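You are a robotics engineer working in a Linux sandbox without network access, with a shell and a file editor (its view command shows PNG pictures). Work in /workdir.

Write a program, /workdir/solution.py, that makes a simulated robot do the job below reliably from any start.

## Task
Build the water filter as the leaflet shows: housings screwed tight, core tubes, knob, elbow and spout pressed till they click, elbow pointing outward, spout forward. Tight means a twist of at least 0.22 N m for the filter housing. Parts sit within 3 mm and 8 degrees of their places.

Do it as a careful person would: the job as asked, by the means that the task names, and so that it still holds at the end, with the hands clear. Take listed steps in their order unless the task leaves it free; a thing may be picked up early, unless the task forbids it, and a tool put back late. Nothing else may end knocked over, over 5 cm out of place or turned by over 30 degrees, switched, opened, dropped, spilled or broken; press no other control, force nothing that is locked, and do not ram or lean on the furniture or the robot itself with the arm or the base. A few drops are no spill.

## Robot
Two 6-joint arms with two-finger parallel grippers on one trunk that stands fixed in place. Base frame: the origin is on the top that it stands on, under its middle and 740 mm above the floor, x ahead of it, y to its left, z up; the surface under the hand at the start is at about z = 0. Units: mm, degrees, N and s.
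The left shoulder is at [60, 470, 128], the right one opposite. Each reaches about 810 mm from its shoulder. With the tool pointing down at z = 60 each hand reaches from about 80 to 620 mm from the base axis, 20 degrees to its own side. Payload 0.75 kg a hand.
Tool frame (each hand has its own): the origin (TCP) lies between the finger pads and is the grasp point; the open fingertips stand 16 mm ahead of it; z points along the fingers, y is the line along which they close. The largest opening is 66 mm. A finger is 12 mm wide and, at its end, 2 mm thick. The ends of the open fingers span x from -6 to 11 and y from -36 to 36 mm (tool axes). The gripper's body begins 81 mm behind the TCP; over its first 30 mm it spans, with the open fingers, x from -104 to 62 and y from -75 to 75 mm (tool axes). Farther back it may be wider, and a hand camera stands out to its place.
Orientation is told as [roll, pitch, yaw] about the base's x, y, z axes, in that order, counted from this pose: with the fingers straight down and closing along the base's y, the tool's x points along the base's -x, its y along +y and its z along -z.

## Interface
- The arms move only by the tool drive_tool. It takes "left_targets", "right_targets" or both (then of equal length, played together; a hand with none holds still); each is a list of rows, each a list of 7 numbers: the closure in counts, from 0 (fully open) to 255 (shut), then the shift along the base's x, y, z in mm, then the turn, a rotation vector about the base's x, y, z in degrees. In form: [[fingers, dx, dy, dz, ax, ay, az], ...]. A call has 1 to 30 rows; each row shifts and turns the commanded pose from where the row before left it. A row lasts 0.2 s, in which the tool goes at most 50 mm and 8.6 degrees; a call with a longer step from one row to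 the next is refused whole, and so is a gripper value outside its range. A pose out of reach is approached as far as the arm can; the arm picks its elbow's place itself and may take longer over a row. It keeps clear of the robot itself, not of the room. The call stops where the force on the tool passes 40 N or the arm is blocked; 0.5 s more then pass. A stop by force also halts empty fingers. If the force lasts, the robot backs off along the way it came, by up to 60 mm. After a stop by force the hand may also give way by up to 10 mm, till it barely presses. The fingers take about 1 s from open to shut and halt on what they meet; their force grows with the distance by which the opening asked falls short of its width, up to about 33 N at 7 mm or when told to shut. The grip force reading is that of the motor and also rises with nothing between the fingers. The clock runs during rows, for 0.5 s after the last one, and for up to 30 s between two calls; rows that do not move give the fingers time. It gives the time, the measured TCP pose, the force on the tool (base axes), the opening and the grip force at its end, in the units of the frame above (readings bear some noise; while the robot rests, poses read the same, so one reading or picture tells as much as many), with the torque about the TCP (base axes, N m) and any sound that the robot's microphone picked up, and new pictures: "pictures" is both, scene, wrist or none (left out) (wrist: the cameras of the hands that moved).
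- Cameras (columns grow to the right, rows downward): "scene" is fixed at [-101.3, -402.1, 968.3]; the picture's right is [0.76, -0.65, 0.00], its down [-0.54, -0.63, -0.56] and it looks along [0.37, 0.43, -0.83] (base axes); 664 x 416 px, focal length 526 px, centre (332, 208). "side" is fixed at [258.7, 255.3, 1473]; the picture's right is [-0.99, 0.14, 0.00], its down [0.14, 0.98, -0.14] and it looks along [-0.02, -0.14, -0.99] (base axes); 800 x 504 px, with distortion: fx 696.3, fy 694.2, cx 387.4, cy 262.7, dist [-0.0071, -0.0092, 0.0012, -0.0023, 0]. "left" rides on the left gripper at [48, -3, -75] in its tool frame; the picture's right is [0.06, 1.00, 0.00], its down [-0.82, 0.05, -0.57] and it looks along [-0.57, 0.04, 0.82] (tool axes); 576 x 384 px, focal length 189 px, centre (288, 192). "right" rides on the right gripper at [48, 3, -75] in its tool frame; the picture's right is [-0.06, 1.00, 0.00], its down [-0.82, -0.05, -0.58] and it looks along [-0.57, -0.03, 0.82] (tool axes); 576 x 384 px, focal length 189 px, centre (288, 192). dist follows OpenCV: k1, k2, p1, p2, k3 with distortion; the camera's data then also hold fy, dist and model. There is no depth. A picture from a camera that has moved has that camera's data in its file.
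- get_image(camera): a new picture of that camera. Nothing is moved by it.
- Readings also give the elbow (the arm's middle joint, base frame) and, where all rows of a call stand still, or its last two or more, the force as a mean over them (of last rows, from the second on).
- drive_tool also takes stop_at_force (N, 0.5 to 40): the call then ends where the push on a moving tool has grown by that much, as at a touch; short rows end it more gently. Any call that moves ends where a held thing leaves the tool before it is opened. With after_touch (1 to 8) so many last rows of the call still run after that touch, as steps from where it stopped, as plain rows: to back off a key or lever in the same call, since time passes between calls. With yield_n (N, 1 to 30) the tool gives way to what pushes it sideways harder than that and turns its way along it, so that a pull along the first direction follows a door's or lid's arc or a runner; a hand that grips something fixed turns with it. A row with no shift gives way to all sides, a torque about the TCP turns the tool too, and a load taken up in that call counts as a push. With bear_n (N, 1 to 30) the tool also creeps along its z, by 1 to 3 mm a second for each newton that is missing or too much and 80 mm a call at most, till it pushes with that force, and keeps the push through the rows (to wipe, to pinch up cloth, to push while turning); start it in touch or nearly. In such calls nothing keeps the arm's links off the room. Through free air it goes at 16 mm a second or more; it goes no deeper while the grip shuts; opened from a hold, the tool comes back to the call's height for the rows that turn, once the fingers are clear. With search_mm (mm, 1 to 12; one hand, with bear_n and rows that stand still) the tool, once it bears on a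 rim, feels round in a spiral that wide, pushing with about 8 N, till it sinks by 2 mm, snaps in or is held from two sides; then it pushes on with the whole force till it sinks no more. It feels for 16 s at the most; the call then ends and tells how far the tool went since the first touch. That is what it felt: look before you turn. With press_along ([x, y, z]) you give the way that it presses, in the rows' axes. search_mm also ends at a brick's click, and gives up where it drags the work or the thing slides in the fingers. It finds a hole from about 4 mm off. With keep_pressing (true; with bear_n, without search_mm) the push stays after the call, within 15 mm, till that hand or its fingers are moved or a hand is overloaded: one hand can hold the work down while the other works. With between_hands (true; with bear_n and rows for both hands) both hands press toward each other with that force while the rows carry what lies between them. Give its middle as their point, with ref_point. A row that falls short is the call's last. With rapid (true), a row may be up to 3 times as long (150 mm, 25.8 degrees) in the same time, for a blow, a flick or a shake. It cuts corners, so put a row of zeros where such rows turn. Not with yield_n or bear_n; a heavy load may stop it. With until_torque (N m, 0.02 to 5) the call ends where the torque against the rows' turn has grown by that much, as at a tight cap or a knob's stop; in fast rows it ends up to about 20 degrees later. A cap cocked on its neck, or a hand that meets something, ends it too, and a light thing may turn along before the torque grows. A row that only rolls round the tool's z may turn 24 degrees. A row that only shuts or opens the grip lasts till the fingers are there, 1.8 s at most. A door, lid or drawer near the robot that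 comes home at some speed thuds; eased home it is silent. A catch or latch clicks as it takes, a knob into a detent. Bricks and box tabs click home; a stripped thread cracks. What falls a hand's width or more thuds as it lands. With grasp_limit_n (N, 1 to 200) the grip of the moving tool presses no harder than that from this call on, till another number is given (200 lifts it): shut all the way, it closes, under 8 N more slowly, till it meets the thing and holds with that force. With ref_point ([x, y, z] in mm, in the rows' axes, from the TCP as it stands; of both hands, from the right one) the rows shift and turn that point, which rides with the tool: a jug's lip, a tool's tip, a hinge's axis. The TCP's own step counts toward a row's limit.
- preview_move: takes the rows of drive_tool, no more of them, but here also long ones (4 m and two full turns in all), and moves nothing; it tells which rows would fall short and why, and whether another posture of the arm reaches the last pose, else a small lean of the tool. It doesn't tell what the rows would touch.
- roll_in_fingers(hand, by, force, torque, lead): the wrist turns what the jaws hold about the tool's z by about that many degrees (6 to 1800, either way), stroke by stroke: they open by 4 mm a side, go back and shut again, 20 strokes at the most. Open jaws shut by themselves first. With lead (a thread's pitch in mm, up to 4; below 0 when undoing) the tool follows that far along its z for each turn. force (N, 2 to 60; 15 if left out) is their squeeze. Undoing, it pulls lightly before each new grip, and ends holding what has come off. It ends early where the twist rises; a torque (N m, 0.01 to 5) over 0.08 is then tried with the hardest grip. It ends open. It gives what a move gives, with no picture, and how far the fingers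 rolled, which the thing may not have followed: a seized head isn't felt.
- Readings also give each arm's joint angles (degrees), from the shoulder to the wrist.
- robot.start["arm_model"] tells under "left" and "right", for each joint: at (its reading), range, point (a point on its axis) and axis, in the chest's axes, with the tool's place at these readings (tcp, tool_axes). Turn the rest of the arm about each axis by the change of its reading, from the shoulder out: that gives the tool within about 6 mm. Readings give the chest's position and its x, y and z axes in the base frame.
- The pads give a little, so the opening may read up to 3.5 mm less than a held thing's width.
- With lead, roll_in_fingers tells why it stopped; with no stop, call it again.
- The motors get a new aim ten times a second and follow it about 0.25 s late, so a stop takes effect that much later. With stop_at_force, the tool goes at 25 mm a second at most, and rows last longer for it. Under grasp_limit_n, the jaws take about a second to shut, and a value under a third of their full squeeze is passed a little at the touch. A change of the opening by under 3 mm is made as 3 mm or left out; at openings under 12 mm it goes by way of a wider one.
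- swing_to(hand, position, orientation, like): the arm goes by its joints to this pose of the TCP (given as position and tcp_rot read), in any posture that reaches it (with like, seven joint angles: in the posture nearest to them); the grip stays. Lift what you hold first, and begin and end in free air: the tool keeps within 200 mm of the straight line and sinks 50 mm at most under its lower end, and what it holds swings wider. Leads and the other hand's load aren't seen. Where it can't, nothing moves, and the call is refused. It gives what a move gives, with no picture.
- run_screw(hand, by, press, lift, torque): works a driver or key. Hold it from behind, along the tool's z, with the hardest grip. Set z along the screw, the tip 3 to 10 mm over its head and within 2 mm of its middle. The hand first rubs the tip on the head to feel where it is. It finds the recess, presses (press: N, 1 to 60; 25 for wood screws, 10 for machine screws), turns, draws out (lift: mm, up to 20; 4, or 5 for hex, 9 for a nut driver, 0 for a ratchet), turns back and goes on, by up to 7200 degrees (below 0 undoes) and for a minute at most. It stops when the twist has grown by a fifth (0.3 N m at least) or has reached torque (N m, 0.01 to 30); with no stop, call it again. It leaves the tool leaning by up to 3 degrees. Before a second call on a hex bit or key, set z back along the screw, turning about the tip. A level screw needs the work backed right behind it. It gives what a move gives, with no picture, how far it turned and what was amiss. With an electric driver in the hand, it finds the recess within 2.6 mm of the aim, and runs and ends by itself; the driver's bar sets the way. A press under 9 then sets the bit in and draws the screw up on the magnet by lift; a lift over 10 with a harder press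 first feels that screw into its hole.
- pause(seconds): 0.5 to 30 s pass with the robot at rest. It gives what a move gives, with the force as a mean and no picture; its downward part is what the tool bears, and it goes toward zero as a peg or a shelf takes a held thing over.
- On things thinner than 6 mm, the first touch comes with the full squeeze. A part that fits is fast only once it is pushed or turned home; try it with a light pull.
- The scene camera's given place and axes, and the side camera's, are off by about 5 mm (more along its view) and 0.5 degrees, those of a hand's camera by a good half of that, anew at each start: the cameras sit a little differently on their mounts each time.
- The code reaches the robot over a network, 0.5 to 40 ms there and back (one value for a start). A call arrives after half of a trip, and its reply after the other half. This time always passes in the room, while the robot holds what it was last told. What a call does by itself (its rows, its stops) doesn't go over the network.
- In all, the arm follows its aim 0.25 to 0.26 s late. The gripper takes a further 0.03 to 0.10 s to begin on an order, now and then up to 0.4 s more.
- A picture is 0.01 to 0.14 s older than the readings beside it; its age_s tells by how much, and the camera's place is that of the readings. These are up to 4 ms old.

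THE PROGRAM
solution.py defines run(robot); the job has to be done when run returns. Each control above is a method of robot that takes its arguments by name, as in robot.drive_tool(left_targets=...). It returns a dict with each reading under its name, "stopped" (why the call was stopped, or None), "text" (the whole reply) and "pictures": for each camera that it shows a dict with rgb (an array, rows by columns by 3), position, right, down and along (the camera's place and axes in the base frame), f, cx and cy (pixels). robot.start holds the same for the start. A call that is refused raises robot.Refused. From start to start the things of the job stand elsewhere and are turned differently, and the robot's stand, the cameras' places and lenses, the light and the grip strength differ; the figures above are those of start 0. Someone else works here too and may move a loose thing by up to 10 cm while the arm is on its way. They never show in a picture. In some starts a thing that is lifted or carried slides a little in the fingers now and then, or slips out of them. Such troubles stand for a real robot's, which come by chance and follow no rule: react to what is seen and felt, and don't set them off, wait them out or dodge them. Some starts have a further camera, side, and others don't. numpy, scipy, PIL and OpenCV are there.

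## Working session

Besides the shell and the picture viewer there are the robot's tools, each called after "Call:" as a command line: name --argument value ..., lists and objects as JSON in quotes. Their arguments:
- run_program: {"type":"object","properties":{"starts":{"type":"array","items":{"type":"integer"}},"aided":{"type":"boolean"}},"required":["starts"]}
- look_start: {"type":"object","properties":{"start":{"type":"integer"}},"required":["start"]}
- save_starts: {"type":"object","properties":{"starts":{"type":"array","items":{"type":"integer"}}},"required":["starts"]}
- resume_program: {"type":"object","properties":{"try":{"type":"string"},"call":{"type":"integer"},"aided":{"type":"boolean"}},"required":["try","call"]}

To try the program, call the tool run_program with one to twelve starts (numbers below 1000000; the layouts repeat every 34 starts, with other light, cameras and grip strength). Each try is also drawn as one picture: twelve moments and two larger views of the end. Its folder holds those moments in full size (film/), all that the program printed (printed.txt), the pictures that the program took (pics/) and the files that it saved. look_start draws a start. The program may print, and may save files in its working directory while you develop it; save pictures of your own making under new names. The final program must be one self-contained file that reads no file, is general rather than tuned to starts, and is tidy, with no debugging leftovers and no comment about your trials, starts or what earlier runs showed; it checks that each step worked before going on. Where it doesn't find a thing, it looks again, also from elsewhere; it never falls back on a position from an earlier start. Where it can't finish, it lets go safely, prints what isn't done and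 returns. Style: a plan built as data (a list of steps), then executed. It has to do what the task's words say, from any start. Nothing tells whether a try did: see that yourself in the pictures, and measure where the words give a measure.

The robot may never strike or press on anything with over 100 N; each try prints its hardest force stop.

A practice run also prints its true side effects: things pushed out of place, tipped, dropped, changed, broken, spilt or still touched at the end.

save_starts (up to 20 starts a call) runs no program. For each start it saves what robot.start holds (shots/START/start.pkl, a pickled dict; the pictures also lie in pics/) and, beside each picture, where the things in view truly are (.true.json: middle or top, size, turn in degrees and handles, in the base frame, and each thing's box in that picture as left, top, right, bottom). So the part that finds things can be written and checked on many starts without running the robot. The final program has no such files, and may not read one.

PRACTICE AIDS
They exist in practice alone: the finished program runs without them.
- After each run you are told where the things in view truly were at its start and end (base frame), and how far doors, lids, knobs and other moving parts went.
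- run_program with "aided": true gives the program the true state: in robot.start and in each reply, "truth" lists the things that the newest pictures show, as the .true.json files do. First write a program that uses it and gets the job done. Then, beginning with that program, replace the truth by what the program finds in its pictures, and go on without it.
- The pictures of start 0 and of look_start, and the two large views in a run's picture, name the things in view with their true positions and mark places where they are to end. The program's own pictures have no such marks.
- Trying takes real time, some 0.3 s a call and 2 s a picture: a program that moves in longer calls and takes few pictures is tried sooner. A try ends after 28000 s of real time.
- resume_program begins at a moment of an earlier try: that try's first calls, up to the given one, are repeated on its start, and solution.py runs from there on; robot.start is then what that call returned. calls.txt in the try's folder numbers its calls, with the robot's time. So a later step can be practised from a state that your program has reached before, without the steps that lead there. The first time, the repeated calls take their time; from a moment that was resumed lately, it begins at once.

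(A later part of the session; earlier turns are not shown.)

```bash
cd /workdir && sed -n 1,340p src/job.py
```

```text
# ---------------------------------------------------------------- handling the parts

TAKE_RISE, SLACK = 45.0, 2.0
FINGERTIPS = np.array([PAD_X, 0, FINGERTIP])


@dataclass
class Step:
    """One part to fit. Heights are those of its lower end: where it meets its place, how far it goes freely
    while it is held, where it ends, and what it has to pass over on the way."""
    what: str
    kind: str
    place: tuple
    rim: float
    free: float
    seat: float
    fasten: str = "lay"
    pointing: float = 0.0
    over: float = 0.0

    @property
    def top(self):
        """The height above which the part is carried to its place."""
        return max(self.rim, self.over)

    @property
    def inside(self):
        """Below this height the part has surely gone in; after a very short way that can't be felt."""
        way = self.rim - self.free
        return self.rim - min(way / 2, 3) if way > 3.2 else np.inf

    def pose(self, height):
        return at(*self.place, height) @ spun(self.pointing)


class Handler(Workplace):
    """Takes parts up, follows them in the fingers and puts them down."""

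    def __init__(self, robot):
        super().__init__(robot)
        self.last_seen = []
        for kind in KINDS.values():
            kind.grasps = Grasps(kind, kind.grips)

    def loose(self, name):
        return [part for part in self.parts if part.name == name and part.seat is None]

    def lose(self, part, point):
        """Note that a part has to be looked for, beginning near a point."""
        self.parts.remove(part)
        self.last_seen.append((part.kind, np.array(point)))

    def look_for(self, kind):
        """Find the parts that went astray, and a loose part of a kind if none is known. Returns whether one is at hand."""
        while self.last_seen:
            self.search_near(*self.last_seen.pop())
        if not self.loose(kind.name) and not self.search_table(kind):
            raise Failure(f"no {kind.name} is to be seen")
        for part in self.loose(kind.name):
            if kind.tall and part.T[2, 2] > 0.9:
                T = self.see_turn(part)
                if T is None:
                    self.lose(part, part.T[:3, 3])
                else:
                    part.T = T
        return bool(self.loose(kind.name))

    def free_spots(self, part, radius, count):
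        """Some places with room to put a part down, by turns near where it is and where both arms reach."""
        points = np.array([(x, y, 8.0) for x in range(135, 481, 15) for y in range(-345, 481, 15)])
        room = np.min([body.gap(points, radius + 60) for body in self.standing([part])], axis=0) - radius
        anchors, spots = [(2 * part.middle + self.base.T[:3, 3]) / 3, (250, 0, 0)], []
        while len(spots) < count and room.max() > 14:
            worth = np.where(room > 14, np.minimum(room, 50) - 0.2 * np.linalg.norm(points - anchors[len(spots) % 2], axis=1), -np.inf)
            spots.append(at(*points[worth.argmax(), :2]))
            room[np.linalg.norm(points - points[worth.argmax()], axis=1) < 50] = 0
        return spots

    def costs_at(self, part, T):
        """For each arm, the cost of each grasp of a part that rests at a pose."""
        return np.array([grasp_costs(arm, part.kind, T, approach_opening, TAKE_RISE, self.standing([part])) for arm in self.arms])

    def standing_stopovers(self, part):
        """Poses in which a part could be stood on the table, each with the costs of its grasps there."""
        for spot in self.free_spots(part, part.solids[0].radius, 14) if part.kind.stands else ():
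            costs = self.costs_at(part, at(0, 0, 1) @ spot)
            for turns in range(1 if part.kind.round else len(TURNS)):
                yield spot @ TURNS[turns], np.roll(costs, -turns, 2)

    def lying_stopovers(self, part):
        """The same for a part that is laid down as it lay, but elsewhere and turned; or on its side, if it stood on its head."""
        middle = part.middle
        rest = at(-middle[0], -middle[1], -self.level(middle)) @ part.T if part.T[2, 2] > -0.9 else part.kind.rests[0]
        for spot in self.free_spots(part, 0.85 * part.reach, 4) if part.T[2, 2] < 0.9 else ():
            for turning in TURNS[::2]:
                yield spot @ turning @ rest, self.costs_at(part, spot @ turning @ rest)

    def permitted(self, arm, tool):
        """Whether the robot lets a hand come to a pose, with some room to spare; near the shoulder it is asked."""
        if shoulder_room(arm, tool) > 25:
            return True
        self.park([other for other in self.arms if other is not arm])
        nearer = at(*4 * unit(arm.kin.shoulder[:2] - tool[:2, 3])) @ tool
        return arm.reaches(route(arm, at(0, 0, TAKE_RISE) @ nearer, self.obstacles(arm)) + [arm.kin.inverse(nearer)])

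    def choose(self, step):
        """The easiest way to get a part of the step's kind to its place, or at least a stage nearer to it."""
        kind, parts = KINDS[step.kind], self.loose(step.kind)
        parts = [part for part in parts if self.level(part.middle) == BASE_TOP] or parts
        target, rise = self.base.T @ step.pose(step.free + 1.5), step.top - step.free + 12
        leave = np.array([grasp_costs(arm, kind, target, release_opening, rise, self.standing(), step.fasten == "click") for arm in self.arms])
        leave += np.array([[10.0 * grip.lying] for grip, _ in kind.grasps.classes])
        ways = [Ways(self.arms, part, self.costs_at(part, part.T), leave) for part in parts]
        for enough, stopovers in ((5, self.standing_stopovers), (13, self.lying_stopovers)):
            if min(way.best().cost for way in ways) > enough:
                for way in ways:
                    way.widen(stopovers(way.part))
        while True:
            way = min(ways, key=lambda option: option.best().cost)
            best = way.best()
            if not np.isfinite(best.cost):
                for part in parts:
                    self.lose(part, part.middle)
                raise Failure(f"there is no way to bring the {step.kind} to its place")
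            if self.permitted(best.arm, best.part.T @ kind.grasps.tools[best.grasp]):
                break
            way.bar(best)
        trace("choose", step.what, best.arm.hand, best.cost, kind.grasps.classes[best.grasp[0]][0].height, kind.grasps.classes[best.grasp[0]][1], int(best.grasp[1]), best.part.T[:3, 3], None if best.stopover is None else best.stopover[:3, 2:].T.ravel())  # dbg
        return best

    def confirm(self, view, part, reach):
        """A loose part's pose as a close view shows it, or None if it is not there."""
        keep("confirm", self, view.arm, part=self.parts.index(part), reach=reach)  # dbg
        kind, others, upright = part.kind, self.things([part]), part.T[2, 2] > 0.99
        leans = all(angle(part.T[2, :3], rest[2, :3]) > 4 for rest in kind.rests) and (abs(part.T[2, 2]) > 0.07 or not kind.round)
        turns = not upright or not kind.round and not kind.tall
        if any(np.linalg.norm(part.T[:3, 3] - T[:3, 3]) < 6 for T in self.racked(kind)) and kind.name != "ring":
            reach = min(reach, 6)
        shifts = np.linspace(-reach, reach, 2 * int(reach / 1.3) + 1)
        swept = sweep([view], part, others, spread(part.T, shifts, shifts, (-8, -4, 0, 4, 8) if turns else (0,)))
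        prior = (3, 3, 1.5, 2, 2, 6) if leans else (3, 3, 1.0, 0.3, 0.3, 6 if turns else 0.02)

        def tested(guess, doubt=0.0):
            score, T = examine([view], part.moved(guess), others, prior, (4, 2.5, 1.5, 1.5))
            return score - doubt, T

        tried = [tested(part.T), tested(swept)]
        if upright and turns and reach > 3:
            tried += [tested(swept @ spun(yaw), 0.04) for yaw in range(20, 360, 20)]
        score, T = max(tried, key=lambda option: option[0])
        if 0.15 < score < 0.5:
            tried += [tested(at(*unit(view.eye - apply(T, part.centre)) * way) @ T, 0.1) for way in (-5, 5)]
            score, T = max(tried, key=lambda option: option[0])
        trace("confirm", part.name, score, difference(T, part.T, part.centre), np.sort([s for s, _ in tried])[::-1][:3], "leans" * bool(leans))  # dbg
        if score < 0.32:
            return None
        part.T = nudged(part.T, difference(T, part.T, part.centre) * (1, 1, 0, leans, leans, 1), part.centre)
        return T

    def holds(self, arm):
        return -4 < arm.width - arm.grip.width < 2

    def take(self, transfer):
        """Pick a part up; false if a close look shows that it has to be taken in another way."""
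        arm, part, kind = transfer.arm, transfer.part, transfer.part.kind
        grip, tool = kind.grasps.classes[transfer.grasp[0]][0], kind.grasps.tools[transfer.grasp]
        planned = part.T @ tool
        arm.shunned.append(planned)
        arm.open_to(approach_opening(grip))
        self.go(arm, backed_off(planned, part, FAR - 1), picture=True)
        view = self.view(arm.hand, arm.reply)
        seen = self.confirm(view, part, 14)
        if seen is None:
            before = part.T
            if self.level(part.middle) == RACK_TOP:
                self.find_again(arm, self.rack)
            if np.linalg.norm(difference(part.T, before)[:3]) < 5:
                self.lose(part, part.middle)
            return False
        if kind.lid and seen[2, 2] > 0.9 and stands_open(view, part.moved(seen)):
            part.T = part.T @ upturned(kind.lid)
        change = difference(part.T @ tool, planned)
        if np.linalg.norm(change[:3]) > 6 or np.linalg.norm(change[3:]) > 10:
            arm.shunned.pop()
            return False
        above = backed_off(seen @ tool, part.moved(seen), 5)
        arm.follow(arm.line(above) + arm.line(seen @ tool, 10, above), picture=True)
        closer = self.confirm(self.view(arm.hand, arm.reply), part, 3)
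        seen = seen if closer is None else closer
        if arm.settle(seen @ tool, across=1.3, height=1.2, lean=1.5, tries=5) > 5:
            raise Failure(f"something keeps the fingers from the {part.name}")
        arm.fingers(0)
        trace("gripped", arm.width, arm.reply[arm.hand + "_gripper_force"], difference(seen @ tool, arm.T))  # dbg
        arm.part, arm.grip, arm.carried, arm.heard = part, grip, inv(arm.T) @ seen, ""
        arm.pinch = apply(tool, FINGERTIPS - grip.depth * EZ)
        if not self.holds(arm):
            self.let_go(arm)
            self.lose(part, part.middle)
            raise Failure(f"the fingers missed the {part.name}")
        axis = arm.carried[:3, 2]
        arm.carried = nudged(arm.carried, np.r_[0, -apply(arm.carried, arm.pinch)[1], 0, np.degrees(np.cross(axis, axis * (1, 0, 1)))], arm.pinch)
        arm.follow(arm.line(at(0, 0, 35) @ arm.T, 10), picture=True, free=False)
        arm.shunned.pop()
        self.see_held(arm, self.view(arm.hand, arm.reply))
        return True

    def see_held(self, arm, view, pressed=False):
        """Measure how a part sits in the fingers, where it may have slid or swung, all the more if it was pressed.
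        Returns whether it has."""
        keep("held", self, arm)  # dbg
        part, pivot, others = arm.part, arm.pinch, self.things()
        if not self.holds(arm):
            raise Failure(f"the {part.name} has slipped from the fingers")
        spin = 0.02 if part.kind.tall or part.kind.round and not arm.grip.aside else 4.0

        def fitted(carried, prior):
            axes = np.c_[np.cross(EY, carried[:3, 2]), EY, carried[:3, 2]]
            T, agreed, count = fit([view], part.moved(arm.T @ carried), others, prior, widths=(5, 3, 2, 1.5, 1.5),
                                   place=lambda x: arm.T @ nudged(carried, np.r_[x[:3], axes @ x[3:]], pivot))
            return agreed / (count + 20), inv(arm.T) @ T, count

        firm = fitted(arm.carried, np.array([1.5, 0.7, 0.8, 2.0 if arm.grip.aside else 0.4, 0.6, spin]))
        way_out = FINGERTIP + 1 - apply(arm.carried, pivot)[2]
        slides = [arm.T @ nudged(arm.carried, np.array([x, 0, z, 0, swing, 0]), pivot)
                  for x in np.arange(-7.5, 8, 1.5) for z in np.arange(-9, np.clip(way_out, 1, 10), 1.5) for swing in range(-24, 25, 3)]
        guess = inv(arm.T) @ sweep([view], part.moved(arm.T @ firm[1]), others, np.array(slides))
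        slid = fitted(guess, np.array([2.5, 0.7, 2.5, 3.0 if arm.grip.aside else 0.7, 4.0, spin]))
        doubt = 0.03 if pressed else 0.09 + 4.5 / (firm[2] + 20) + 0.003 * angle(slid[1][:3, 2], firm[1][:3, 2])
        trace("held", part.name, arm.width, "SLID" * bool(slid[0] > firm[0] + doubt), firm[0], difference(firm[1], arm.carried, pivot), slid[0], difference(slid[1], arm.carried, pivot))  # dbg
        arm.sureness, arm.carried, _ = slid if slid[0] > firm[0] + doubt else firm
        return slid[0] > firm[0] + doubt

    def best_turn(self, arm, target, rise):
        """The turn about its own axis with which a held part is most easily left at a pose, or None if it can't be."""
        turns = TURNS if arm.part.kind.round else TURNS[:1]
        costs = pose_costs(arm, target @ turns @ inv(arm.carried), release_opening(arm.grip), rise, self.standing(), SLACK, presses=True)
        return turns[costs.argmin()] if np.isfinite(costs.min()) else None

    def check_reach(self, arm, tool):
        """Make sure that a hand can still get to a pose, now that it is known how its part sits."""
        if np.isinf(pose_costs(arm, tool[None], arm.width, 0, self.standing(), 2 * SLACK)[0]):
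            raise Failure(f"the {arm.part.name} sits badly in the fingers")

    def finger_room(self, arm, rest):
        """How far above a resting pose the held part has to stay, to keep the fingertips off the table."""
        tips = hand_spheres(arm.width)[:12]
        return max(0.0, 1.5 - np.min(apply(rest @ inv(arm.carried), tips[:, :3])[:, 2] - tips[:, 3]))

    def put_down(self, arm, rest):
        """Put the held part on the table, in a pose in which it rests."""
        part, turning = arm.part, self.best_turn(arm, at(0, 0, 3 + self.finger_room(arm, rest)) @ rest, TAKE_RISE)
        if turning is None:
            raise Failure(f"the {part.name} sits badly in the fingers")
        rest = rest @ turning
        arm.shunned.append(rest @ inv(arm.carried))
        self.go(arm, at(0, 0, 20 + self.finger_room(arm, rest)) @ rest @ inv(arm.carried), picture=True)
        self.see_held(arm, self.view(arm.hand, arm.reply))
        level = at(0, 0, self.finger_room(arm, rest)) @ rest @ inv(arm.carried)
        self.check_reach(arm, level)
        arm.follow(arm.line(at(0, 0, 2) @ level, 6), free=False)
        arm.sink(at(0, 0, -5) @ level, apply(arm.carried, (0, 0, 0) if rest[2, 2] > 0.9 else part.centre))
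        trace("stood", difference(arm.T @ arm.carried, rest))  # dbg
        arm.shunned.pop()
        self.let_go(arm)
        part.T = at(*difference(part.T, rest)[:2]) @ rest
        if not (part.kind.tall and rest[2, 2] > 0.9) and self.confirm(self.view(arm.hand, arm.reply), part, 8) is None:
            self.lose(part, part.T[:3, 3])

    def put_aside(self, arm):
        """Put the held part on whatever free spot suits the hand best; askew, if it can't be put as it rests."""
        part, options = arm.part, []
        part.T = arm.T @ arm.carried
        askew = [part.T] + [hand_pose((0, 0, 0), 0, tilt) @ arm.carried for tilt in (0, -30, 30)]
        rests = [(5 * (rest[2, 2] < 0.9), rest) for rest in part.kind.rests]
        rests += [(30 + 2 * apply(T, part.centre)[2] - 2 * lowest(part, T), at(*-apply(T, part.centre)[:2], -lowest(part, T)) @ T) for T in askew]
        for price, rest in rests:
            rolls = TURNS if part.kind.round and price == 5 else TURNS[:1]
            for spot, roll in itertools.product(self.free_spots(part, 0.85 * part.reach if price else part.solids[0].radius, 6), rolls):
                tools = at(0, 0, 3 + self.finger_room(arm, rest @ roll)) @ spot @ TURNS @ rest @ roll @ inv(arm.carried)
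                costs = pose_costs(arm, tools, release_opening(arm.grip), TAKE_RISE, self.standing())
                options.append((costs.min() + price, price, spot @ TURNS[costs.argmin()] @ rest @ roll))
        if not options:
            raise Failure(f"there is no room to put the {part.name} down")
        _, price, rest = min(options, key=lambda option: option[0])
        self.put_down(arm, rest)
        if price > 5 and part in self.parts:
            self.lose(part, apply(rest, part.centre))

    def let_go(self, arm):
        """Open the fingers and draw them off, with a picture of what they leave."""
        arm.relax()
        q, T, part, arm.part = arm.q, arm.T, arm.part, None
        part.T = T @ arm.carried
        arm.fingers(release_opening(arm.grip))
        trace("opened", difference(arm.T, T)[:3])  # dbg
        arm.follow(arm.line(backed_off(T, part, 22), 12, T), picture=True, start=q)

    def fetch(self, step):
        """Get a part into a hand that can bring it to its place."""
        for _ in range(8):
            transfer = self.look_for(KINDS[step.kind]) and self.choose(step)
            if transfer and self.take(transfer):
                if transfer.stopover is None:
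                    return transfer.arm
                self.put_down(transfer.arm, transfer.stopover)
        raise Failure(f"the {step.kind} could not be taken")


# ---------------------------------------------------------------- fitting the parts

TRIES, INWARD = 7, 0.4
BEND, BEND_AHEAD = Grip(117, 9.0, 9, STEEP[:9]), 30.0
SCREW_GRIP, STROKE, RUN_DOWN, NEARLY_DOWN, LATE_TURN, MOST_TURN = 148.0, 240.0, 1020.0, 1060.0, 1400.0, 2900.0
TIGHT, MOST_TWIST = 0.45, 0.8
DABS = [(1.6, bearing) for bearing in (90, -90, 0, 180)] + [(2.8, bearing) for bearing in (90, -90, 30, 210, 150, -30)]
CHECK_LOOKS = [(0, -25, 200, -12), (60, 20, 200, -5), (-60, 20, 200, -5)]


class Job(Handler):
    """Fits the parts to the base, and checks each."""

    def __init__(self, robot):
        super().__init__(robot)
        self.fitted, self.fast, self.spans = {}, set(), []

    def see_base(self, view):
        """The base's pose as an arm's camera shows it from where that arm is."""
        arm = view.arm
        held = [arm.part.moved(arm.T @ arm.carried)] if arm.part else []
        others, guess = self.things([self.base]) + held, self.base
        for wide in (False, True):
            if wide:
                shifts = np.arange(-20, 21, 2.0)
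                guess = guess.moved(sweep([view], guess, others, spread(guess.T, shifts, shifts, np.arange(-8, 8.1, 1.0))))
            T, agreed, count = fit([view], guess, others, (4, 4, 2, 0.5, 0.5, 1.5), widths=(7, 4, 2.5, 1.5, 1.5))
            trace("base", int(agreed), count, difference(T, self.base.T))  # dbg
            if count < 30:
                return self.base.T
```

```bash
cd /workdir && sed -n 340,700p src/job.py; cat src/steps.py src/head.py
```

```text
                return self.base.T
            if agreed > (0.4 if wide and np.linalg.norm(difference(T, self.base.T)[:3]) < 5 else 0.55) * count:
                self.move(self.base, at(*T[:2, 3]) @ spun(heading(T[:3, 0])))
                return T
        self.find_again(arm, self.base)
        raise Failure("the base was not where it had been")

    def look_and_align(self, arm, step, pressed=False):
        """From the hand's last picture: the tool pose that has the held part upright over its place, at height 0.
        A tube's tip blends with the socket behind it, so only a plain slide of a tube counts."""
        view, known = self.view(arm.hand, arm.reply), arm.carried
        if not self.see_held(arm, view, pressed) and step.kind == "tube" and not pressed and not arm.grip.lying:
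            arm.carried = known
        seen, held = self.see_base(view), arm.T @ arm.carried
        facing = heading(held[:3, 0]) if arm.part.kind.round else heading(seen[:3, 0]) + step.pointing
        place = at(*apply(seen, (*step.place, step.rim)) - step.rim * EZ) @ spun(facing)
        return place @ at(*-INWARD * unit(arm.pinch * (1, 1, 0)) * bool(arm.grip.aside)) @ inv(arm.carried)

    def fitting_turn(self, arm, step):
        return self.best_turn(arm, self.base.T @ step.pose(step.free + 3), step.top - step.free + 10)

    def enter(self, arm, step, level):
        """Lower the held part onto or into its place, feeling for it if need be: by rubbing, or by dabbing round it
        with a tube, which easily swings in the fingers. Returns the tool pose for height 0 with which it went in."""
        tip, floor, middle = arm.carried[:3, 3], max(step.rim - 6.5, step.free - 0.8), level
        for height in sorted({step.top, step.rim}, reverse=True):
            arm.follow(arm.line(at(0, 0, height + 3.5) @ level, 10), free=height == step.top)
            arm.settle(at(0, 0, height + 3) @ level, tip, across=0.7 if height == step.rim else 1.2, tries=4)
        height = floor + arm.sink(at(0, 0, floor) @ level, tip)
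        caught = min(step.inside, max(step.free + 1, step.rim - 3))
        rubs = [(2.5, floor + 1.3 if step.fasten == "click" else caught), (4.5, caught)] if np.isfinite(step.inside) else [(2.0, caught)]
        rubs, dabs = (rubs[:not arm.grip.lying], DABS) if step.kind == "tube" else (rubs, ())
        for reach, above in rubs:
            if height > above:
                arm.rub(tip, reach)
                trace("rubbed", reach, difference(arm.T, level, tip))  # dbg
                height = floor + arm.sink(at(0, 0, floor) @ level, tip)
        for reach, bearing in dabs:
            if height > caught:
                level = at(*reach * turn(EZ, heading(middle[:3, 1]) + bearing) @ EX) @ middle
                arm.follow(arm.line(at(0, 0, step.rim + 3.5) @ level, 10), free=False)
                arm.settle(at(0, 0, step.rim + 3) @ level, tip, across=0.7, tries=3)
                height = floor + arm.sink(at(0, 0, floor) @ level, tip)
                trace("dabbed", reach, bearing, difference(arm.T, middle, tip))  # dbg
        trace("enter", step.kind, difference(arm.T, level, tip))  # dbg
        if height > step.inside and step.fasten != "screw":
            raise Failure(f"the {step.kind} did not go into its place")
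        if step.free < floor - 1:
            arm.follow(arm.line(at(0, 0, step.free) @ level, 8), free=False)
            if arm.sink(at(0, 0, step.free - 0.8) @ level, tip) > 4 and step.kind == "tube":
                raise Failure("the tube is stuck short of its seat")
        return level

    def press(self, arm, step, level, point, least, most):
        """Press a part down, harder whenever it does not move, until it clicks or should be home. Returns its height."""
        force, height = least, difference(arm.T, level, point)[2]
        while force <= most and "snap" not in arm.heard and height > step.seat - (3.5 if step.fasten == "click" else 0):
            try:
                arm.push(at(0, 0, max(height - 1, step.seat - 1)) @ level, -force * EZ, point)
            except Interrupted:
                force = np.inf
            before, height = height, difference(arm.T, level, point)[2]
            trace("pressed", force, difference(arm.T, level, point), arm.reply[arm.hand + "_contact_force"], arm.heard)  # dbg
            force += 4 * (before - height < 1.2)
        if "snap" in arm.heard:
            self.fast.add(step.what)
        return height

    def press_held(self, arm, step, level):
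        """Press the held part home, ever harder, as long as it stays upright over its place."""
        for least, most in ((6, 6), (10, 14), (18, 26)):
            height = self.press(arm, step, level, arm.carried[:3, 3], least, most)
            if step.what in self.fast:
                return
            if most > 6 or height > step.free + 1:
                arm.play([], picture=True, still=1)
                level = self.look_and_align(arm, step, pressed=True)
                off = difference(arm.T, level, arm.carried[:3, 3])
                trace("unclicked", off)  # dbg
                if np.hypot(*off[:2]) > 2.5 or np.hypot(*off[3:5]) > 7 or off[2] > step.rim - 2:
                    raise Failure(f"the {step.kind} does not go on straight")
        if off[2] > step.free + 2.5:
            raise Failure(f"the {step.kind} does not go on")

    def hover(self, step, part, height, tools, opening, rise, price=0.0):
        """Bring a hand over a part that stands in its place at some height, for the easiest of some tool poses in its frame.
        Returns the arm, which pose it is, and where the hand's camera says that pose would be with the part at height 0."""
        part.T = self.base.T @ step.pose(height)
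        costs = np.array([price + pose_costs(arm, part.T @ tools, opening, rise, self.standing([part]), presses=True) for arm in self.arms])
        if not np.isfinite(costs.min()):
            raise Failure(f"no hand can press the {step.kind}")
        arm, best = self.arms[costs.min(1).argmin()], costs.min(0).argmin()
        trace("hover", arm.hand, costs.min(), int(best))  # dbg
        arm.open_to(opening)
        self.go(arm, at(0, 0, rise) @ part.T @ tools[best], picture=True)
        seen = self.see_base(self.view(arm.hand, arm.reply))
        place = at(*apply(seen, (*step.place, height)) - height * EZ) @ spun(heading(seen[:3, 0]) + step.pointing)
        return arm, best, place @ tools[best]

    def install(self, arm, step, again):
        """Put the held part in its place and let go of it. Returns a view of it there."""
        turning = self.fitting_turn(arm, step)
        if turning is None:
            raise Failure(f"the {step.kind} sits badly in the fingers")
        arm.shunned.append(self.base.T @ step.pose(step.free) @ turning @ inv(arm.carried))
        self.go(arm, self.base.T @ step.pose(step.top + 12) @ turning @ inv(arm.carried), picture=True)
        level = self.look_and_align(arm, step, pressed=again and step.kind == "tube")
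        self.check_reach(arm, at(0, 0, step.free + 1.5) @ level)
        level = self.enter(arm, step, level)
        if step.fasten == "click" and ("snap" in arm.heard or not arm.part.kind.tall):
            self.press_held(arm, step, level)
        self.count_in(step, arm.part)
        self.let_go(arm)
        return self.view(arm.hand, arm.reply)

    def count_in(self, step, part):
        self.fitted[step.what], part.seat = part, step.pose(step.seat)
        part.T = self.base.T @ part.seat

    def see_fitted(self, step, view):
        """How far a part is from its seat (a nudge in the base's axes), or None if the view does not show it there."""
        part = self.fitted[step.what]
        keep("fitted", self, view.arm, part=self.parts.index(part), step=step.what)  # dbg
        base, others = self.see_base(view), self.things([part])

        def tested(guess, tilt, doubt=0.0):
            hue = 0.55 if step.kind == "ring" else 0.25
            score, T = examine([view], part.moved(base @ guess), others, (1.5, 1.5, 3, tilt, tilt, 5), (5, 3, 2, 1.5), hue)
            return score - doubt, T

        tried = [tested(step.pose(height), 2) for height in np.arange(step.seat, min(step.rim + 1, step.seat + 30), 5)]
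        if step.kind == "ring":
            tried += [tested(nudged(step.pose(step.rim - 6.5), np.r_[3 * way, 16 * np.cross(EZ, way)]), 5, 0.06) for way in TURNS[::3, :3, 0]]
        score, T = max(tried, key=lambda option: option[0])
        trace("FITTED", step.what, score, difference(inv(base) @ T, part.seat), np.array([s for s, _ in tried]))  # dbg
        if score > 0.4:
            return difference(inv(base) @ T, part.seat)
        sunk = step.seat + 2 * part.reach < step.rim
        return np.zeros(6) if sunk and hue_miss([view], part.moved(base @ part.seat), others) < 0.45 else None

    def inspect(self, step, view=None):
        """The same, with further looks where a first view is lacking or does not tell."""
        off = self.see_fitted(step, view) if view else None
        point = apply(self.base.T, (*step.place, 0))[:2]
        for look in CHECK_LOOKS:
            if off is None:
                for view in self.look_at(self.nearest_arm(point), point, *look):
                    off = self.see_fitted(step, view)
        return off

    def square(self, step):
        """Pinch the bend of the spout that is loose on its port, which turns it just the right way;
        once it has clicked, it can't be turned."""
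        tools = np.array([hand_pose((BEND_AHEAD, 0, BEND.height), facing, tilt) @ at(-PAD_X, 0, BEND.depth - FINGERTIP)
                          for facing in (0, 180) for tilt in BEND.tilts])
        arm, _, level = self.hover(step, self.fitted[step.what], step.free, tools, FULL_OPENING, 40)
        arm.follow(arm.line(at(0, 0, step.free) @ level, 8))
        arm.settle(at(0, 0, step.free) @ level)
        arm.fingers(0)
        pinched = abs(arm.width - BEND.width) < 2.5
        trace("squared", arm.width, difference(arm.T, level), arm.reply[arm.hand + "_contact_force"], arm.reply[arm.hand + "_wrist_torque"])  # dbg
        arm.fingers(FULL_OPENING / 2)
        arm.follow(arm.line(at(0, 0, step.free + 40) @ level, 10))
        keep("squared", self, arm, part=self.parts.index(self.fitted[step.what]), step=step.what, pic=arm.play([], True, 1))  # dbg
        if not pinched:
            self.fitted.pop(step.what).seat = None
            raise Failure("the spout does not point the right way")

    def tamp(self, step, height, tilt):
        """Press a part that stands in its place at some height home with the fingertips: across the way
        that they were set before, and one on the side that is tilted up. Returns a view of it."""
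        part = self.fitted[step.what]
        thumbs = Grasps(part.kind, [part.kind.thumb])
        tools = thumbs.tools.reshape(-1, 4, 4)
        spans = (step.pose(0) @ tools)[:, :3, 1]
        price = thumbs.cost.ravel() + 0.4 * np.abs(spans @ tilt) + sum(8 * (spans @ span) ** 4 for span in self.spans[-3:])
        arm, best, level = self.hover(step, part, height, tools, part.kind.thumb.width, 16, price)
        level = at(0, 0, -THUMB_GAP) @ level
        self.spans.append(spans[best])
        arm.follow(arm.line(at(0, 0, height + 5) @ level, 10))
        arm.settle(at(0, 0, height + 4) @ level, FINGERTIPS, across=0.8, tries=3)
        arm.heard = ""
        arm.sink(at(0, 0, step.seat - 1) @ level, FINGERTIPS)
        self.press(arm, step, level, FINGERTIPS, 6, 30 if step.fasten == "click" else 10)
        trace("tamped", step.what, difference(arm.T, level, FINGERTIPS))  # dbg
        arm.relax()
        arm.follow(arm.line(at(0, 0, max(height, step.rim) + 30) @ level, 10), picture=True, free=False)
        return self.view(arm.hand, arm.reply)

    def screw(self, step):
        """Turn a housing down its thread, stroke by stroke, until it is tight. Returns a view of it."""
        part, options = self.fitted[step.what], []
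        tools = self.base.T @ step.pose(SCREW_GRIP) @ TURNS @ pose(TOOL_DOWN)
        for arm in self.arms:
            costs = pose_costs(arm, tools, FULL_OPENING, 30, self.standing([part]), presses=True)
            rolls = arm.kin.inverse(tools)[:, 5]
            options.append((np.minimum(costs, 50)[np.abs(rolls) < STROKE / 2].mean(), np.abs(rolls + STROKE / 2).argmin(), arm))
        _, first, arm = min(options, key=lambda option: option[0])
        trace("screw", arm.hand, [round(o[0], 2) for o in options], arm.kin.inverse(tools[first]))  # dbg
        arm.open_to(FULL_OPENING)
        self.go(arm, at(0, 0, 36) @ tools[first], picture=True)
        seen = self.see_base(self.view(arm.hand, arm.reply))
        goal, turned = pose(tools[first][:3, :3], apply(seen, (*step.place, SCREW_GRIP))), 0.0
        arm.follow(arm.line(goal, 10))
        while step.what not in self.fast:
            if turned > MOST_TURN:
                raise Failure("the housing does not get tight")
            arm.follow(between(arm, arm.q, arm.kin.inverse(goal)))
            if arm.settle(goal, across=0.9, tries=3) > 5:
                raise Failure("something keeps the fingers from the housing")
            arm.fingers(0)
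            if abs(arm.width - 2 * part.solids[-1].radius + 2) > 3:
                raise Failure("the fingers missed the housing")
            arm.push(arm.T, -5 * EZ, rows=2)
            if turned > LATE_TURN and arm.twist() < 0.15:
                arm.rub(np.array([0, 0, SCREW_GRIP - step.rim]), 4.0)
            turned = self.stroke(arm, step, turned)
            arm.relax()
            arm.fingers(FULL_OPENING)
        arm.follow(arm.line(at(0, 0, 45) @ arm.T, 12), picture=True)
        return self.view(arm.hand, arm.reply)

    def stroke(self, arm, step, before):
        """Turn the gripped housing on: freely at first, then in ever smaller steps. Returns its whole turn so far."""
        start, turned = arm.q[5], before
        if turned < RUN_DOWN - 20:
            arm.roll(min(STROKE, RUN_DOWN - turned), 8, until_torque=0.3)
        while True:
            turned, twist = before + arm.q[5] - start, arm.twist()
            trace("roll", turned, twist, arm.width, arm.reply[arm.hand + "_contact_force"])  # dbg
            if twist > (TIGHT if turned > NEARLY_DOWN else MOST_TWIST):
                self.fast.add(step.what)
            if step.what in self.fast or turned > before + STROKE - 6:
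                return turned
            if arm.roll(10 if twist < 0.18 else 3.5, 3):
                raise Interrupted(arm.reply["stopped"])

    def secure(self, step, view):
        """See that a part is in its place, and screw or press it home where that is still to do."""
        soft, self.spans = step.kind == "ring", []
        for attempt in range(6):
            off = self.inspect(step, view)
            laid = step.fasten == "lay" and off is not None
            if step.what in self.fast or laid and off[2] < 2.8 + 2 * (attempt and not soft) and (attempt or np.hypot(*off[:2]) < 2.6):
                return
            if off is None and (attempt > 1 or not soft):
                self.trace_missing(step)
                if step.what in self.fast:
                    return
            height = step.free if off is None else step.seat + max(off[2], 0)
            if laid and attempt > (3 if soft else 1) and height > step.rim - 10:
                part = self.fitted.pop(step.what)
                part.T, part.seat = at(0, 0, 3) @ self.base.T @ nudged(part.seat, off), None
                break
            if KINDS[step.kind].tall:
                self.square(step)
            view = self.screw(step) if step.fasten == "screw" else self.tamp(step, height, np.zeros(3) if off is None else off[3:])
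        raise Failure(f"the {step.kind} does not go home")

    def trace_missing(self, step):
        """Look for a part that does not show in its place, and fail if it turns up elsewhere."""
        part = self.fitted.pop(step.what)
        self.parts.remove(part)
        found = self.search_near(part.kind, part.T[:3, 3]) or self.search_table(part.kind)
        if found and np.linalg.norm((found.middle - part.middle)[:2]) > 6:
            raise Failure(f"the {step.kind} is not in its place")
        self.parts = [other for other in self.parts if other is not found] + [part]
        self.count_in(step, part)
        if step.fasten == "lay":
            self.fast.add(step.what)
            print(f"The {step.what} does not show clearly in its place, but it is nowhere else.")

    def raise_clear(self, arm, step):
        """After a trouble, note what a hand has lost or has to leave in its place, and raise the hand clear."""
        arm.relax()
        tip = apply(arm.T, arm.carried[:3, 3] if arm.part else FINGERTIPS)
        away = np.linalg.norm(tip[:2] - apply(self.base.T, (*step.place, 0))[:2])
        if arm.part and "snap" in arm.heard and away < 8:
            self.fast.add(step.what)
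        if arm.part and (step.what in self.fast or not self.holds(arm)):
            part, arm.part = arm.part, None
            if away < 8 or step.what in self.fast:
                self.count_in(step, part)
            else:
                self.lose(part, tip)
        if not arm.part and arm.closure == 255:
            arm.fingers(arm.width + 10)
        rise = max(step.top + 12 - tip[2], 10 if arm.part else 30) if away < 40 else 30
        if arm.T[2, 3] < 280:
            arm.follow(arm.line(at(0, 0, rise) @ arm.T, 10), free=False)

    def perform(self, step):
        """Do one step, with fresh tries after a trouble."""
        for attempt in range(TRIES):
            try:
                for arm in self.busy():
                    arm.resync()
                view, holder = None, next((arm for arm in self.arms if arm.part), None)
                if holder and (attempt % 2 == 0 or holder.sureness < 0.18 or self.fitting_turn(holder, step) is None):
                    self.put_aside(holder)
                    holder = None
                if step.what not in self.fitted:
                    view = self.install(holder or self.fetch(step), step, again=holder is not None)
                self.secure(step, view)
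                for arm in self.arms:
                    arm.shunned = []
                return
            except (Failure, Interrupted, self.robot.Refused) as trouble:
                reason = str(trouble)
                trace("TROUBLE", step.what, trouble); print("TROUBLE", _T["n"], step.what, str(trouble)[:70])  # dbg
                for arm in self.busy():
                    with suppress(Interrupted, self.robot.Refused):
                        self.raise_clear(arm, step)
        raise Failure(reason)

    def leave(self):
        """Put down what is held and draw the hands back."""
        for arm in self.busy():
            for _ in range(3):
                with suppress(Failure, Interrupted, self.robot.Refused):
                    if arm.part and self.holds(arm):
                        self.put_aside(arm)
                    arm.part = None
                    self.park([arm])


# ---------------------------------------------------------------- the plan

CARTRIDGES = {"sediment": "white cartridge", "carbon": "black cartridge", "mineral": "green cartridge"}

PLAN = [
    *[Step(f"{name} seal ring", "ring", boss, BOSS_TOP, 43.5, BASE_TOP) for name, boss in BOSSES.items()],
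    *[Step(f"{name} core tube", "tube", boss, BOSS_TOP, 31, BASE_TOP, "click") for name, boss in BOSSES.items()],
    *[Step(f"{name} cartridge", CARTRIDGES[name], boss, TUBE_TOP, BOSS_TOP, BOSS_TOP) for name, boss in BOSSES.items()],
    *[Step(f"{name} top disc", "disc", boss, TUBE_TOP, 115, 115) for name, boss in BOSSES.items()],
    *[Step(f"{name} housing", "housing", boss, BOSS_TOP, 41.2, 33.5, "screw", over=TUBE_TOP) for name, boss in BOSSES.items()],
    Step("inlet strainer", "strainer", INLET, PORT_TOP, 51.5, BASE_TOP),
    Step("check valve", "valve", OUTLET, PORT_TOP, 51.5, BASE_TOP),
    Step("knob", "knob", PIN, PIN_TOP, 32.5, BASE_TOP, "click"),
    Step("elbow", "elbow", INLET, PORT_TOP, 51.5, 49.5, "click", pointing=180.0),
    Step("spout", "spout", OUTLET, PORT_TOP, 51.5, 49.5, "click", pointing=-90.0),
]


def run(robot):
    job, to_do = Job(robot), list(PLAN)
    try:
        views = job.survey()
        job.find_furniture(views)
        job.find_parts(views, [step.kind for step in PLAN])
        while to_do:
            if job.skipping(to_do): continue  # dbg
            job.perform(to_do[0])
            to_do.pop(0)
    except (Failure, Interrupted, robot.Refused) as trouble:
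        print(f"Stopped: {trouble}. Not done: {', '.join(step.what for step in to_do)}.")
    finally:
        job.leave()
"""Builds the water filter with two arms, guided by the hand cameras."""
import copy
import itertools
from contextlib import suppress
from dataclasses import dataclass, field

import cv2
import numpy as np
from scipy.spatial.transform import Rotation
```

```bash
cd /workdir && cat src/parts.py && cat t91.py && ls shots | tr '\n' ' ' && ls -d runs/02[5-9]* runs/03* | tr '\n' ' '
```

```text
# ---------------------------------------------------------------- the filter's parts

WHITE, GREY, BLACK, CHROME = (1.44, 1.4, 1.36), (0.84, 0.84, 0.87), (0.3, 0.3, 0.32), (0.7, 0.7, 0.72)
BLUE, GREEN, RED, YELLOW = (0.32, 0.55, 1.05), (0.45, 0.9, 0.57), (1.15, 0.39, 0.36), (1.3, 1.02, 0.34)
ORANGE, WOOD, GLASS = (1.28, 0.58, 0.32), (1.05, 0.8, 0.55), (0.7, 0.81, 0.88)

BASE_TOP, BOSS_TOP, PORT_TOP, PIN_TOP, TUBE_TOP = 29.0, 44.9, 58.0, 39.5, 137.0
BOSSES = {"sediment": (-85.0, 18.3), "carbon": (0.0, 18.3), "mineral": (85.0, 18.3)}
INLET, OUTLET, PIN = (-142.8, 18.3), (142.8, 18.3), (-142.6, -37.7)
RACK_TOP, RACK_PEG = 8.0, (45.0, 105.0)
RACK_RINGS = [(-42.4, y, 16.0) for y in (-95.0, 0.0, 95.0)]
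RACK_TUBES = [(45.0, y, RACK_TOP) for y in (-110.0, -55.0, 0.0)]
RACK_PLACES = {"ring": RACK_RINGS, "tube": RACK_TUBES, "spout": [(*RACK_PEG, RACK_TOP)]}


def is_shiny(solid):
    return np.array_equal(solid.colour, CHROME)


def base_solids():
    solids = [Box((-163.6, -61.4, 3), (163.6, 61.4, BASE_TOP), WHITE)]
    for x, y in BOSSES.values():
        solids += [Tube(23.25, BASE_TOP, BOSS_TOP, WHITE, 19.45, at(x, y), inside=(0.5,) * 3, side=(1.8, 1.75, 1.7)),
                   Tube(11.1, BASE_TOP, BOSS_TOP, GREY, 5.3, at(x, y), side=(0.45,) * 3),
                   Tube(19.45, BASE_TOP, BASE_TOP + 0.2, BLACK, 0, at(x, y), edges=False)]
    for x, y in (INLET, OUTLET):
        solids += [Tube(13.3, BASE_TOP, PORT_TOP, GREY, 8.4, at(x, y)),
                   Tube(8.4, BASE_TOP, BASE_TOP + 0.2, BLACK, 0, at(x, y), edges=False)]
    for x, colour in ((0.0, BLACK), (85.0, GREEN)):
        solids.append(Box((x - 31.8, -49.6, BASE_TOP), (x + 31.8, -27.8, BASE_TOP + 0.1), colour))
    return solids + [Tube(3, BASE_TOP, PIN_TOP, GREY, 0, at(*PIN), edges=False)]


def rack_solids():
    solids = [Box((-80.3, -139.8, 0), (80.3, 139.8, RACK_TOP), WOOD),
              Tube(12.7, RACK_TOP, 17, WOOD, 0, at(*RACK_PEG))]
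    for x, y, z in RACK_RINGS:
        solids += [Box((x - 33, y + d - 3, RACK_TOP), (x + 33, y + d + 3, z), WOOD) for d in (-12, 12)]
    return solids + [Tube(11.8, RACK_TOP, 26, WOOD, 6.4, at(x, y)) for x, y, _ in RACK_TUBES]


def leaflet_solids():
    return [Box((0, -215, -4), (305, 215, 0), WHITE, pose(turn(EY, -58), (0, 0, 5))),
            Box((10, -215, 0), (170, 215, 4), WHITE, edges=False)]


def behind_leaflet(T):
    """The room under a leaflet that stands at a pose, and the wall that it stands before."""
    return [Body("leaflet's back", [Box((0, -215, -150), (305, 215, 0), WHITE, leaflet_solids()[0].frame)], T),
            Body("wall", [Box((215, -900, 0), (400, 900, 900), WHITE)], at(*T[:2, 3]))]


def cartridge_solids(colour):
    return [Tube(18.3, 0, 70, colour, 5.8)] + [Tube(18.5, z, z + 3.5, GREY, 18.3) for z in (2.5, 64)]


def spout_solids():
    bends = [(0, 0, 18), (0, 0, 96), (3, 0, 106.5), (10.5, 0, 114), (21, 0, 117), (32, 0, 117), (42, 0, 113), (46, 0, 103), (46, 0, 96)]
    return [Tube(17.5, 0, 18, CHROME)] + [rod(a, b, 4.5, CHROME) for a, b in zip(bends, bends[1:])]


def lying(length, radius):
    return pose(turn(EY, 90), (-length / 2, 0, radius))


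def upturned(length):
    return pose(turn(EX, 180), (0, 0, length))


def spout_lying(side):
    return pose(turn(EY, 97) @ turn(EZ, 90 * side), (-55, 0, 18.5))


@dataclass
class Grip:
    """A pinch across a part's axis. Tilts are those of the fingers from that axis; depth is how far the tips overlap."""
    height: float
    width: float
    depth: float
    tilts: tuple
    cost: float = 0.0
    aside: float = 0.0
    lying: bool = False


@dataclass
class Kind:
    """A sort of part: its shape about its own z, how it may rest on a top, how it is held, and where fingertips press it.
    A tall one's turn does not show from close by. Guards are room that the hand leaves free, lest it turn the part.
    A part with a lid at some height looks much the same end for end."""
    name: str
    solids: list
    rests: list
    grips: list
    thumb: Grip = None
    round: bool = True
    stands: bool = True
    tall: bool = False
    lid: float = 0.0
    guards: list = field(default_factory=list)
    grasps: object = field(default=None, repr=False)


UPRIGHT, THUMB_GAP = np.eye(4), 4.0
STEEP, ACROSS = (0, 10, -10, 20, -20, 30, -30, 40, -40, 50, -50), (30, -30, 45, -45, 60, -60, 75, -75, 90, -90)


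def across(height, width, depth, cost, tilts=ACROSS):
    return Grip(height, width, depth, tilts, cost, lying=True)


def thumb(height, opening, tilts=STEEP[:7]):
    return Grip(height + THUMB_GAP, opening, 0, tilts)


KINDS = {kind.name: kind for kind in [
    Kind("ring", [Tube(29, 0, 5, ORANGE, 23.8)], [UPRIGHT],
         [Grip(3.7, 6, 2, STEEP[:7], aside=aside) for aside in (26.4, -26.4)], thumb(5, 52, STEEP[:5])),
    Kind("tube", [Tube(4.9, 0, 108, GREY)], [lying(108, 5)],
         [Grip(66, 10, 16, (0, 10, 20, 30)), across(70, 10, 3, 3)], thumb(108, 0), stands=False),
    *[Kind(name + " cartridge", cartridge_solids(colour), [UPRIGHT, lying(70, 18.5)],
           [Grip(55, 37, 14, STEEP), across(45, 37, 10, 3)], thumb(70, 24))
      for name, colour in (("white", WHITE), ("black", BLACK), ("green", GREEN))],
    Kind("disc", [Tube(21, 0, 3.6, BLUE, 5.4), Tube(11, 3.6, 16, BLUE, 5.4)], [UPRIGHT],
         [Grip(11, 22, 5, STEEP), Grip(12, 22, 4, STEEP, 0.5)], thumb(3.6, 30)),
    Kind("housing", [Tube(28.5, 0, 15, WHITE, 24), Tube(26, 15, 106.5, GLASS), Tube(28.2, 106.5, 114.5, WHITE)],
         [lying(114.5, 28.5), UPRIGHT],
         [Grip(110, 57, 14, (0, 10, -10, 20, 30)), Grip(110, 57, 14, (-20, -30), 1.5),
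          across(72, 56, 12, 1), across(92, 56, 12, 1), across(52, 56, 12, 3, ACROSS[4:]), across(32, 56, 12, 5, ACROSS[4:]),
          across(42, 56, 12, 8, (120, -120, 135, -135))], lid=114.5),
    *[Kind(name, [Tube(radius, 0, 16, colour, creases=False)], [UPRIGHT, lying(16, 8)],
           [Grip(12.5, 16, 4, STEEP), across(12.5, 16, 3, 3)], thumb(16, 0, STEEP[:3]))
      for name, radius, colour in (("strainer", 7.5, YELLOW), ("valve", 7.85, RED))],
    Kind("knob", [Tube(12.95, 0, 15.4, BLACK, creases=False)], [UPRIGHT],
         [Grip(9.5, 26, 6, STEEP), Grip(11, 26, 4.5, STEEP, 0.5)], thumb(15.4, 0)),
    Kind("elbow", [Tube(17.7, 0, 12.1, WHITE), Tube(11, 12.1, 25.2, WHITE), rod((0, 0, 19.6), (33.8, 0, 19.6), 3.8, WHITE)],
         [UPRIGHT], [Grip(8, 35, 5, STEEP), Grip(9, 35, 3.5, STEEP, 0.5)], thumb(25.2, 0), round=False),
    Kind("spout", spout_solids(), [spout_lying(1), spout_lying(-1), UPRIGHT],
         [Grip(11, 34, 6, (30, 40, 50)), Grip(33, 9.5, 8, (30, 40, 50), 2.5), Grip(85, 9.5, 16, STEEP[:9], 6),
          *[across(height, 9.5, 8, 2, (45, 60, 75, 90)) for height in (40, 55, 70)],
          *[across(height, 9.5, 8, 5, (-75, -90)) for height in (45, 65)]],
         thumb(18, 22, (30, 40)), round=False, tall=True, guards=[rod((44, y, 92), (44, y, 112), 17, CHROME) for y in (-12, 12)]),
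]}


class Part(Body):
    def __init__(self, kind, T=None):
        super().__init__(kind.name, kind.solids, T)
        self.kind, self.seat = kind, None
exec(open('lab.py').read())
run='030_start70';S=snaps(run);_R[run]=(Replay(rundir(run)),Job(Replay(rundir('028_start70'))))
def views_upto(a,b):
    s=[x for x in S if x['n']<=b][-1]
    j,arm,v=restore(run,s);R=_R[run][0];V=[]
    for (i,c) in sorted(R.files):
        if a<=i<=b:
            r=R.get(i)
            for ar in j.arms: ar.reply=r if ar.hand+'_position' in r else ar.reply
            v=j.view(c,r)
            if c in('scene','side'): v.balance(table_colour([v]))
            V.append(v)
    return j,V
if __name__=='__main__':
    ims=[]
    for a,b in ((4,11),(12,27)):
        j,V=views_upto(a,b);print(len(V))
        o=Overhead(V,((100,-350),(600,250)));o.explain(j.things()+j.fixtures)
        im=rgb8(o.unexplained(6.0)[...,:3],170)
        for l,T in candidates(o,Body('t',KINDS['tube'].solids,KINDS['tube'].rests[0]),ALL_TURNS,14):
            m=apply(T,(0,0,54));print(round(l,2),m.round(),round(heading(T[:3,2])),round(examine(V,Part(KINDS['tube'],T),j.things())[0],2))
        ims.append(cv2.resize(im,None,fx=3.5,fy=3.5,interpolation=cv2.INTER_CUBIC))
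    mont(ims,cols=2,scale=1,gain=1)
0 1 10 11 12 13 14 15 16 17 18 19 2 20 21 22 23 24 25 26 27 28 29 3 30 31 32 33 4 5 6 7 8 9 runs/025_start15 runs/025_start16 runs/025_start17 runs/025_start19 runs/025_start20 runs/025_start21 runs/025_start22 runs/025_start24 runs/025_start25 runs/025_start26 runs/025_start28 runs/025_start29 runs/026_start31 runs/026_start32 runs/026_start35 runs/026_start37 runs/026_start39 runs/026_start40 runs/026_start41 runs/026_start42 runs/026_start47 runs/026_start52 runs/026_start57 runs/026_start67 runs/027_start31 runs/027_start57 runs/027_start67 runs/028_start101 runs/028_start65 runs/028_start68 runs/028_start69 runs/028_start70 runs/028_start72 runs/028_start77 runs/028_start78 runs/028_start79 runs/028_start80 runs/028_start82 runs/028_start91 runs/029_start70 runs/030_start70 
```

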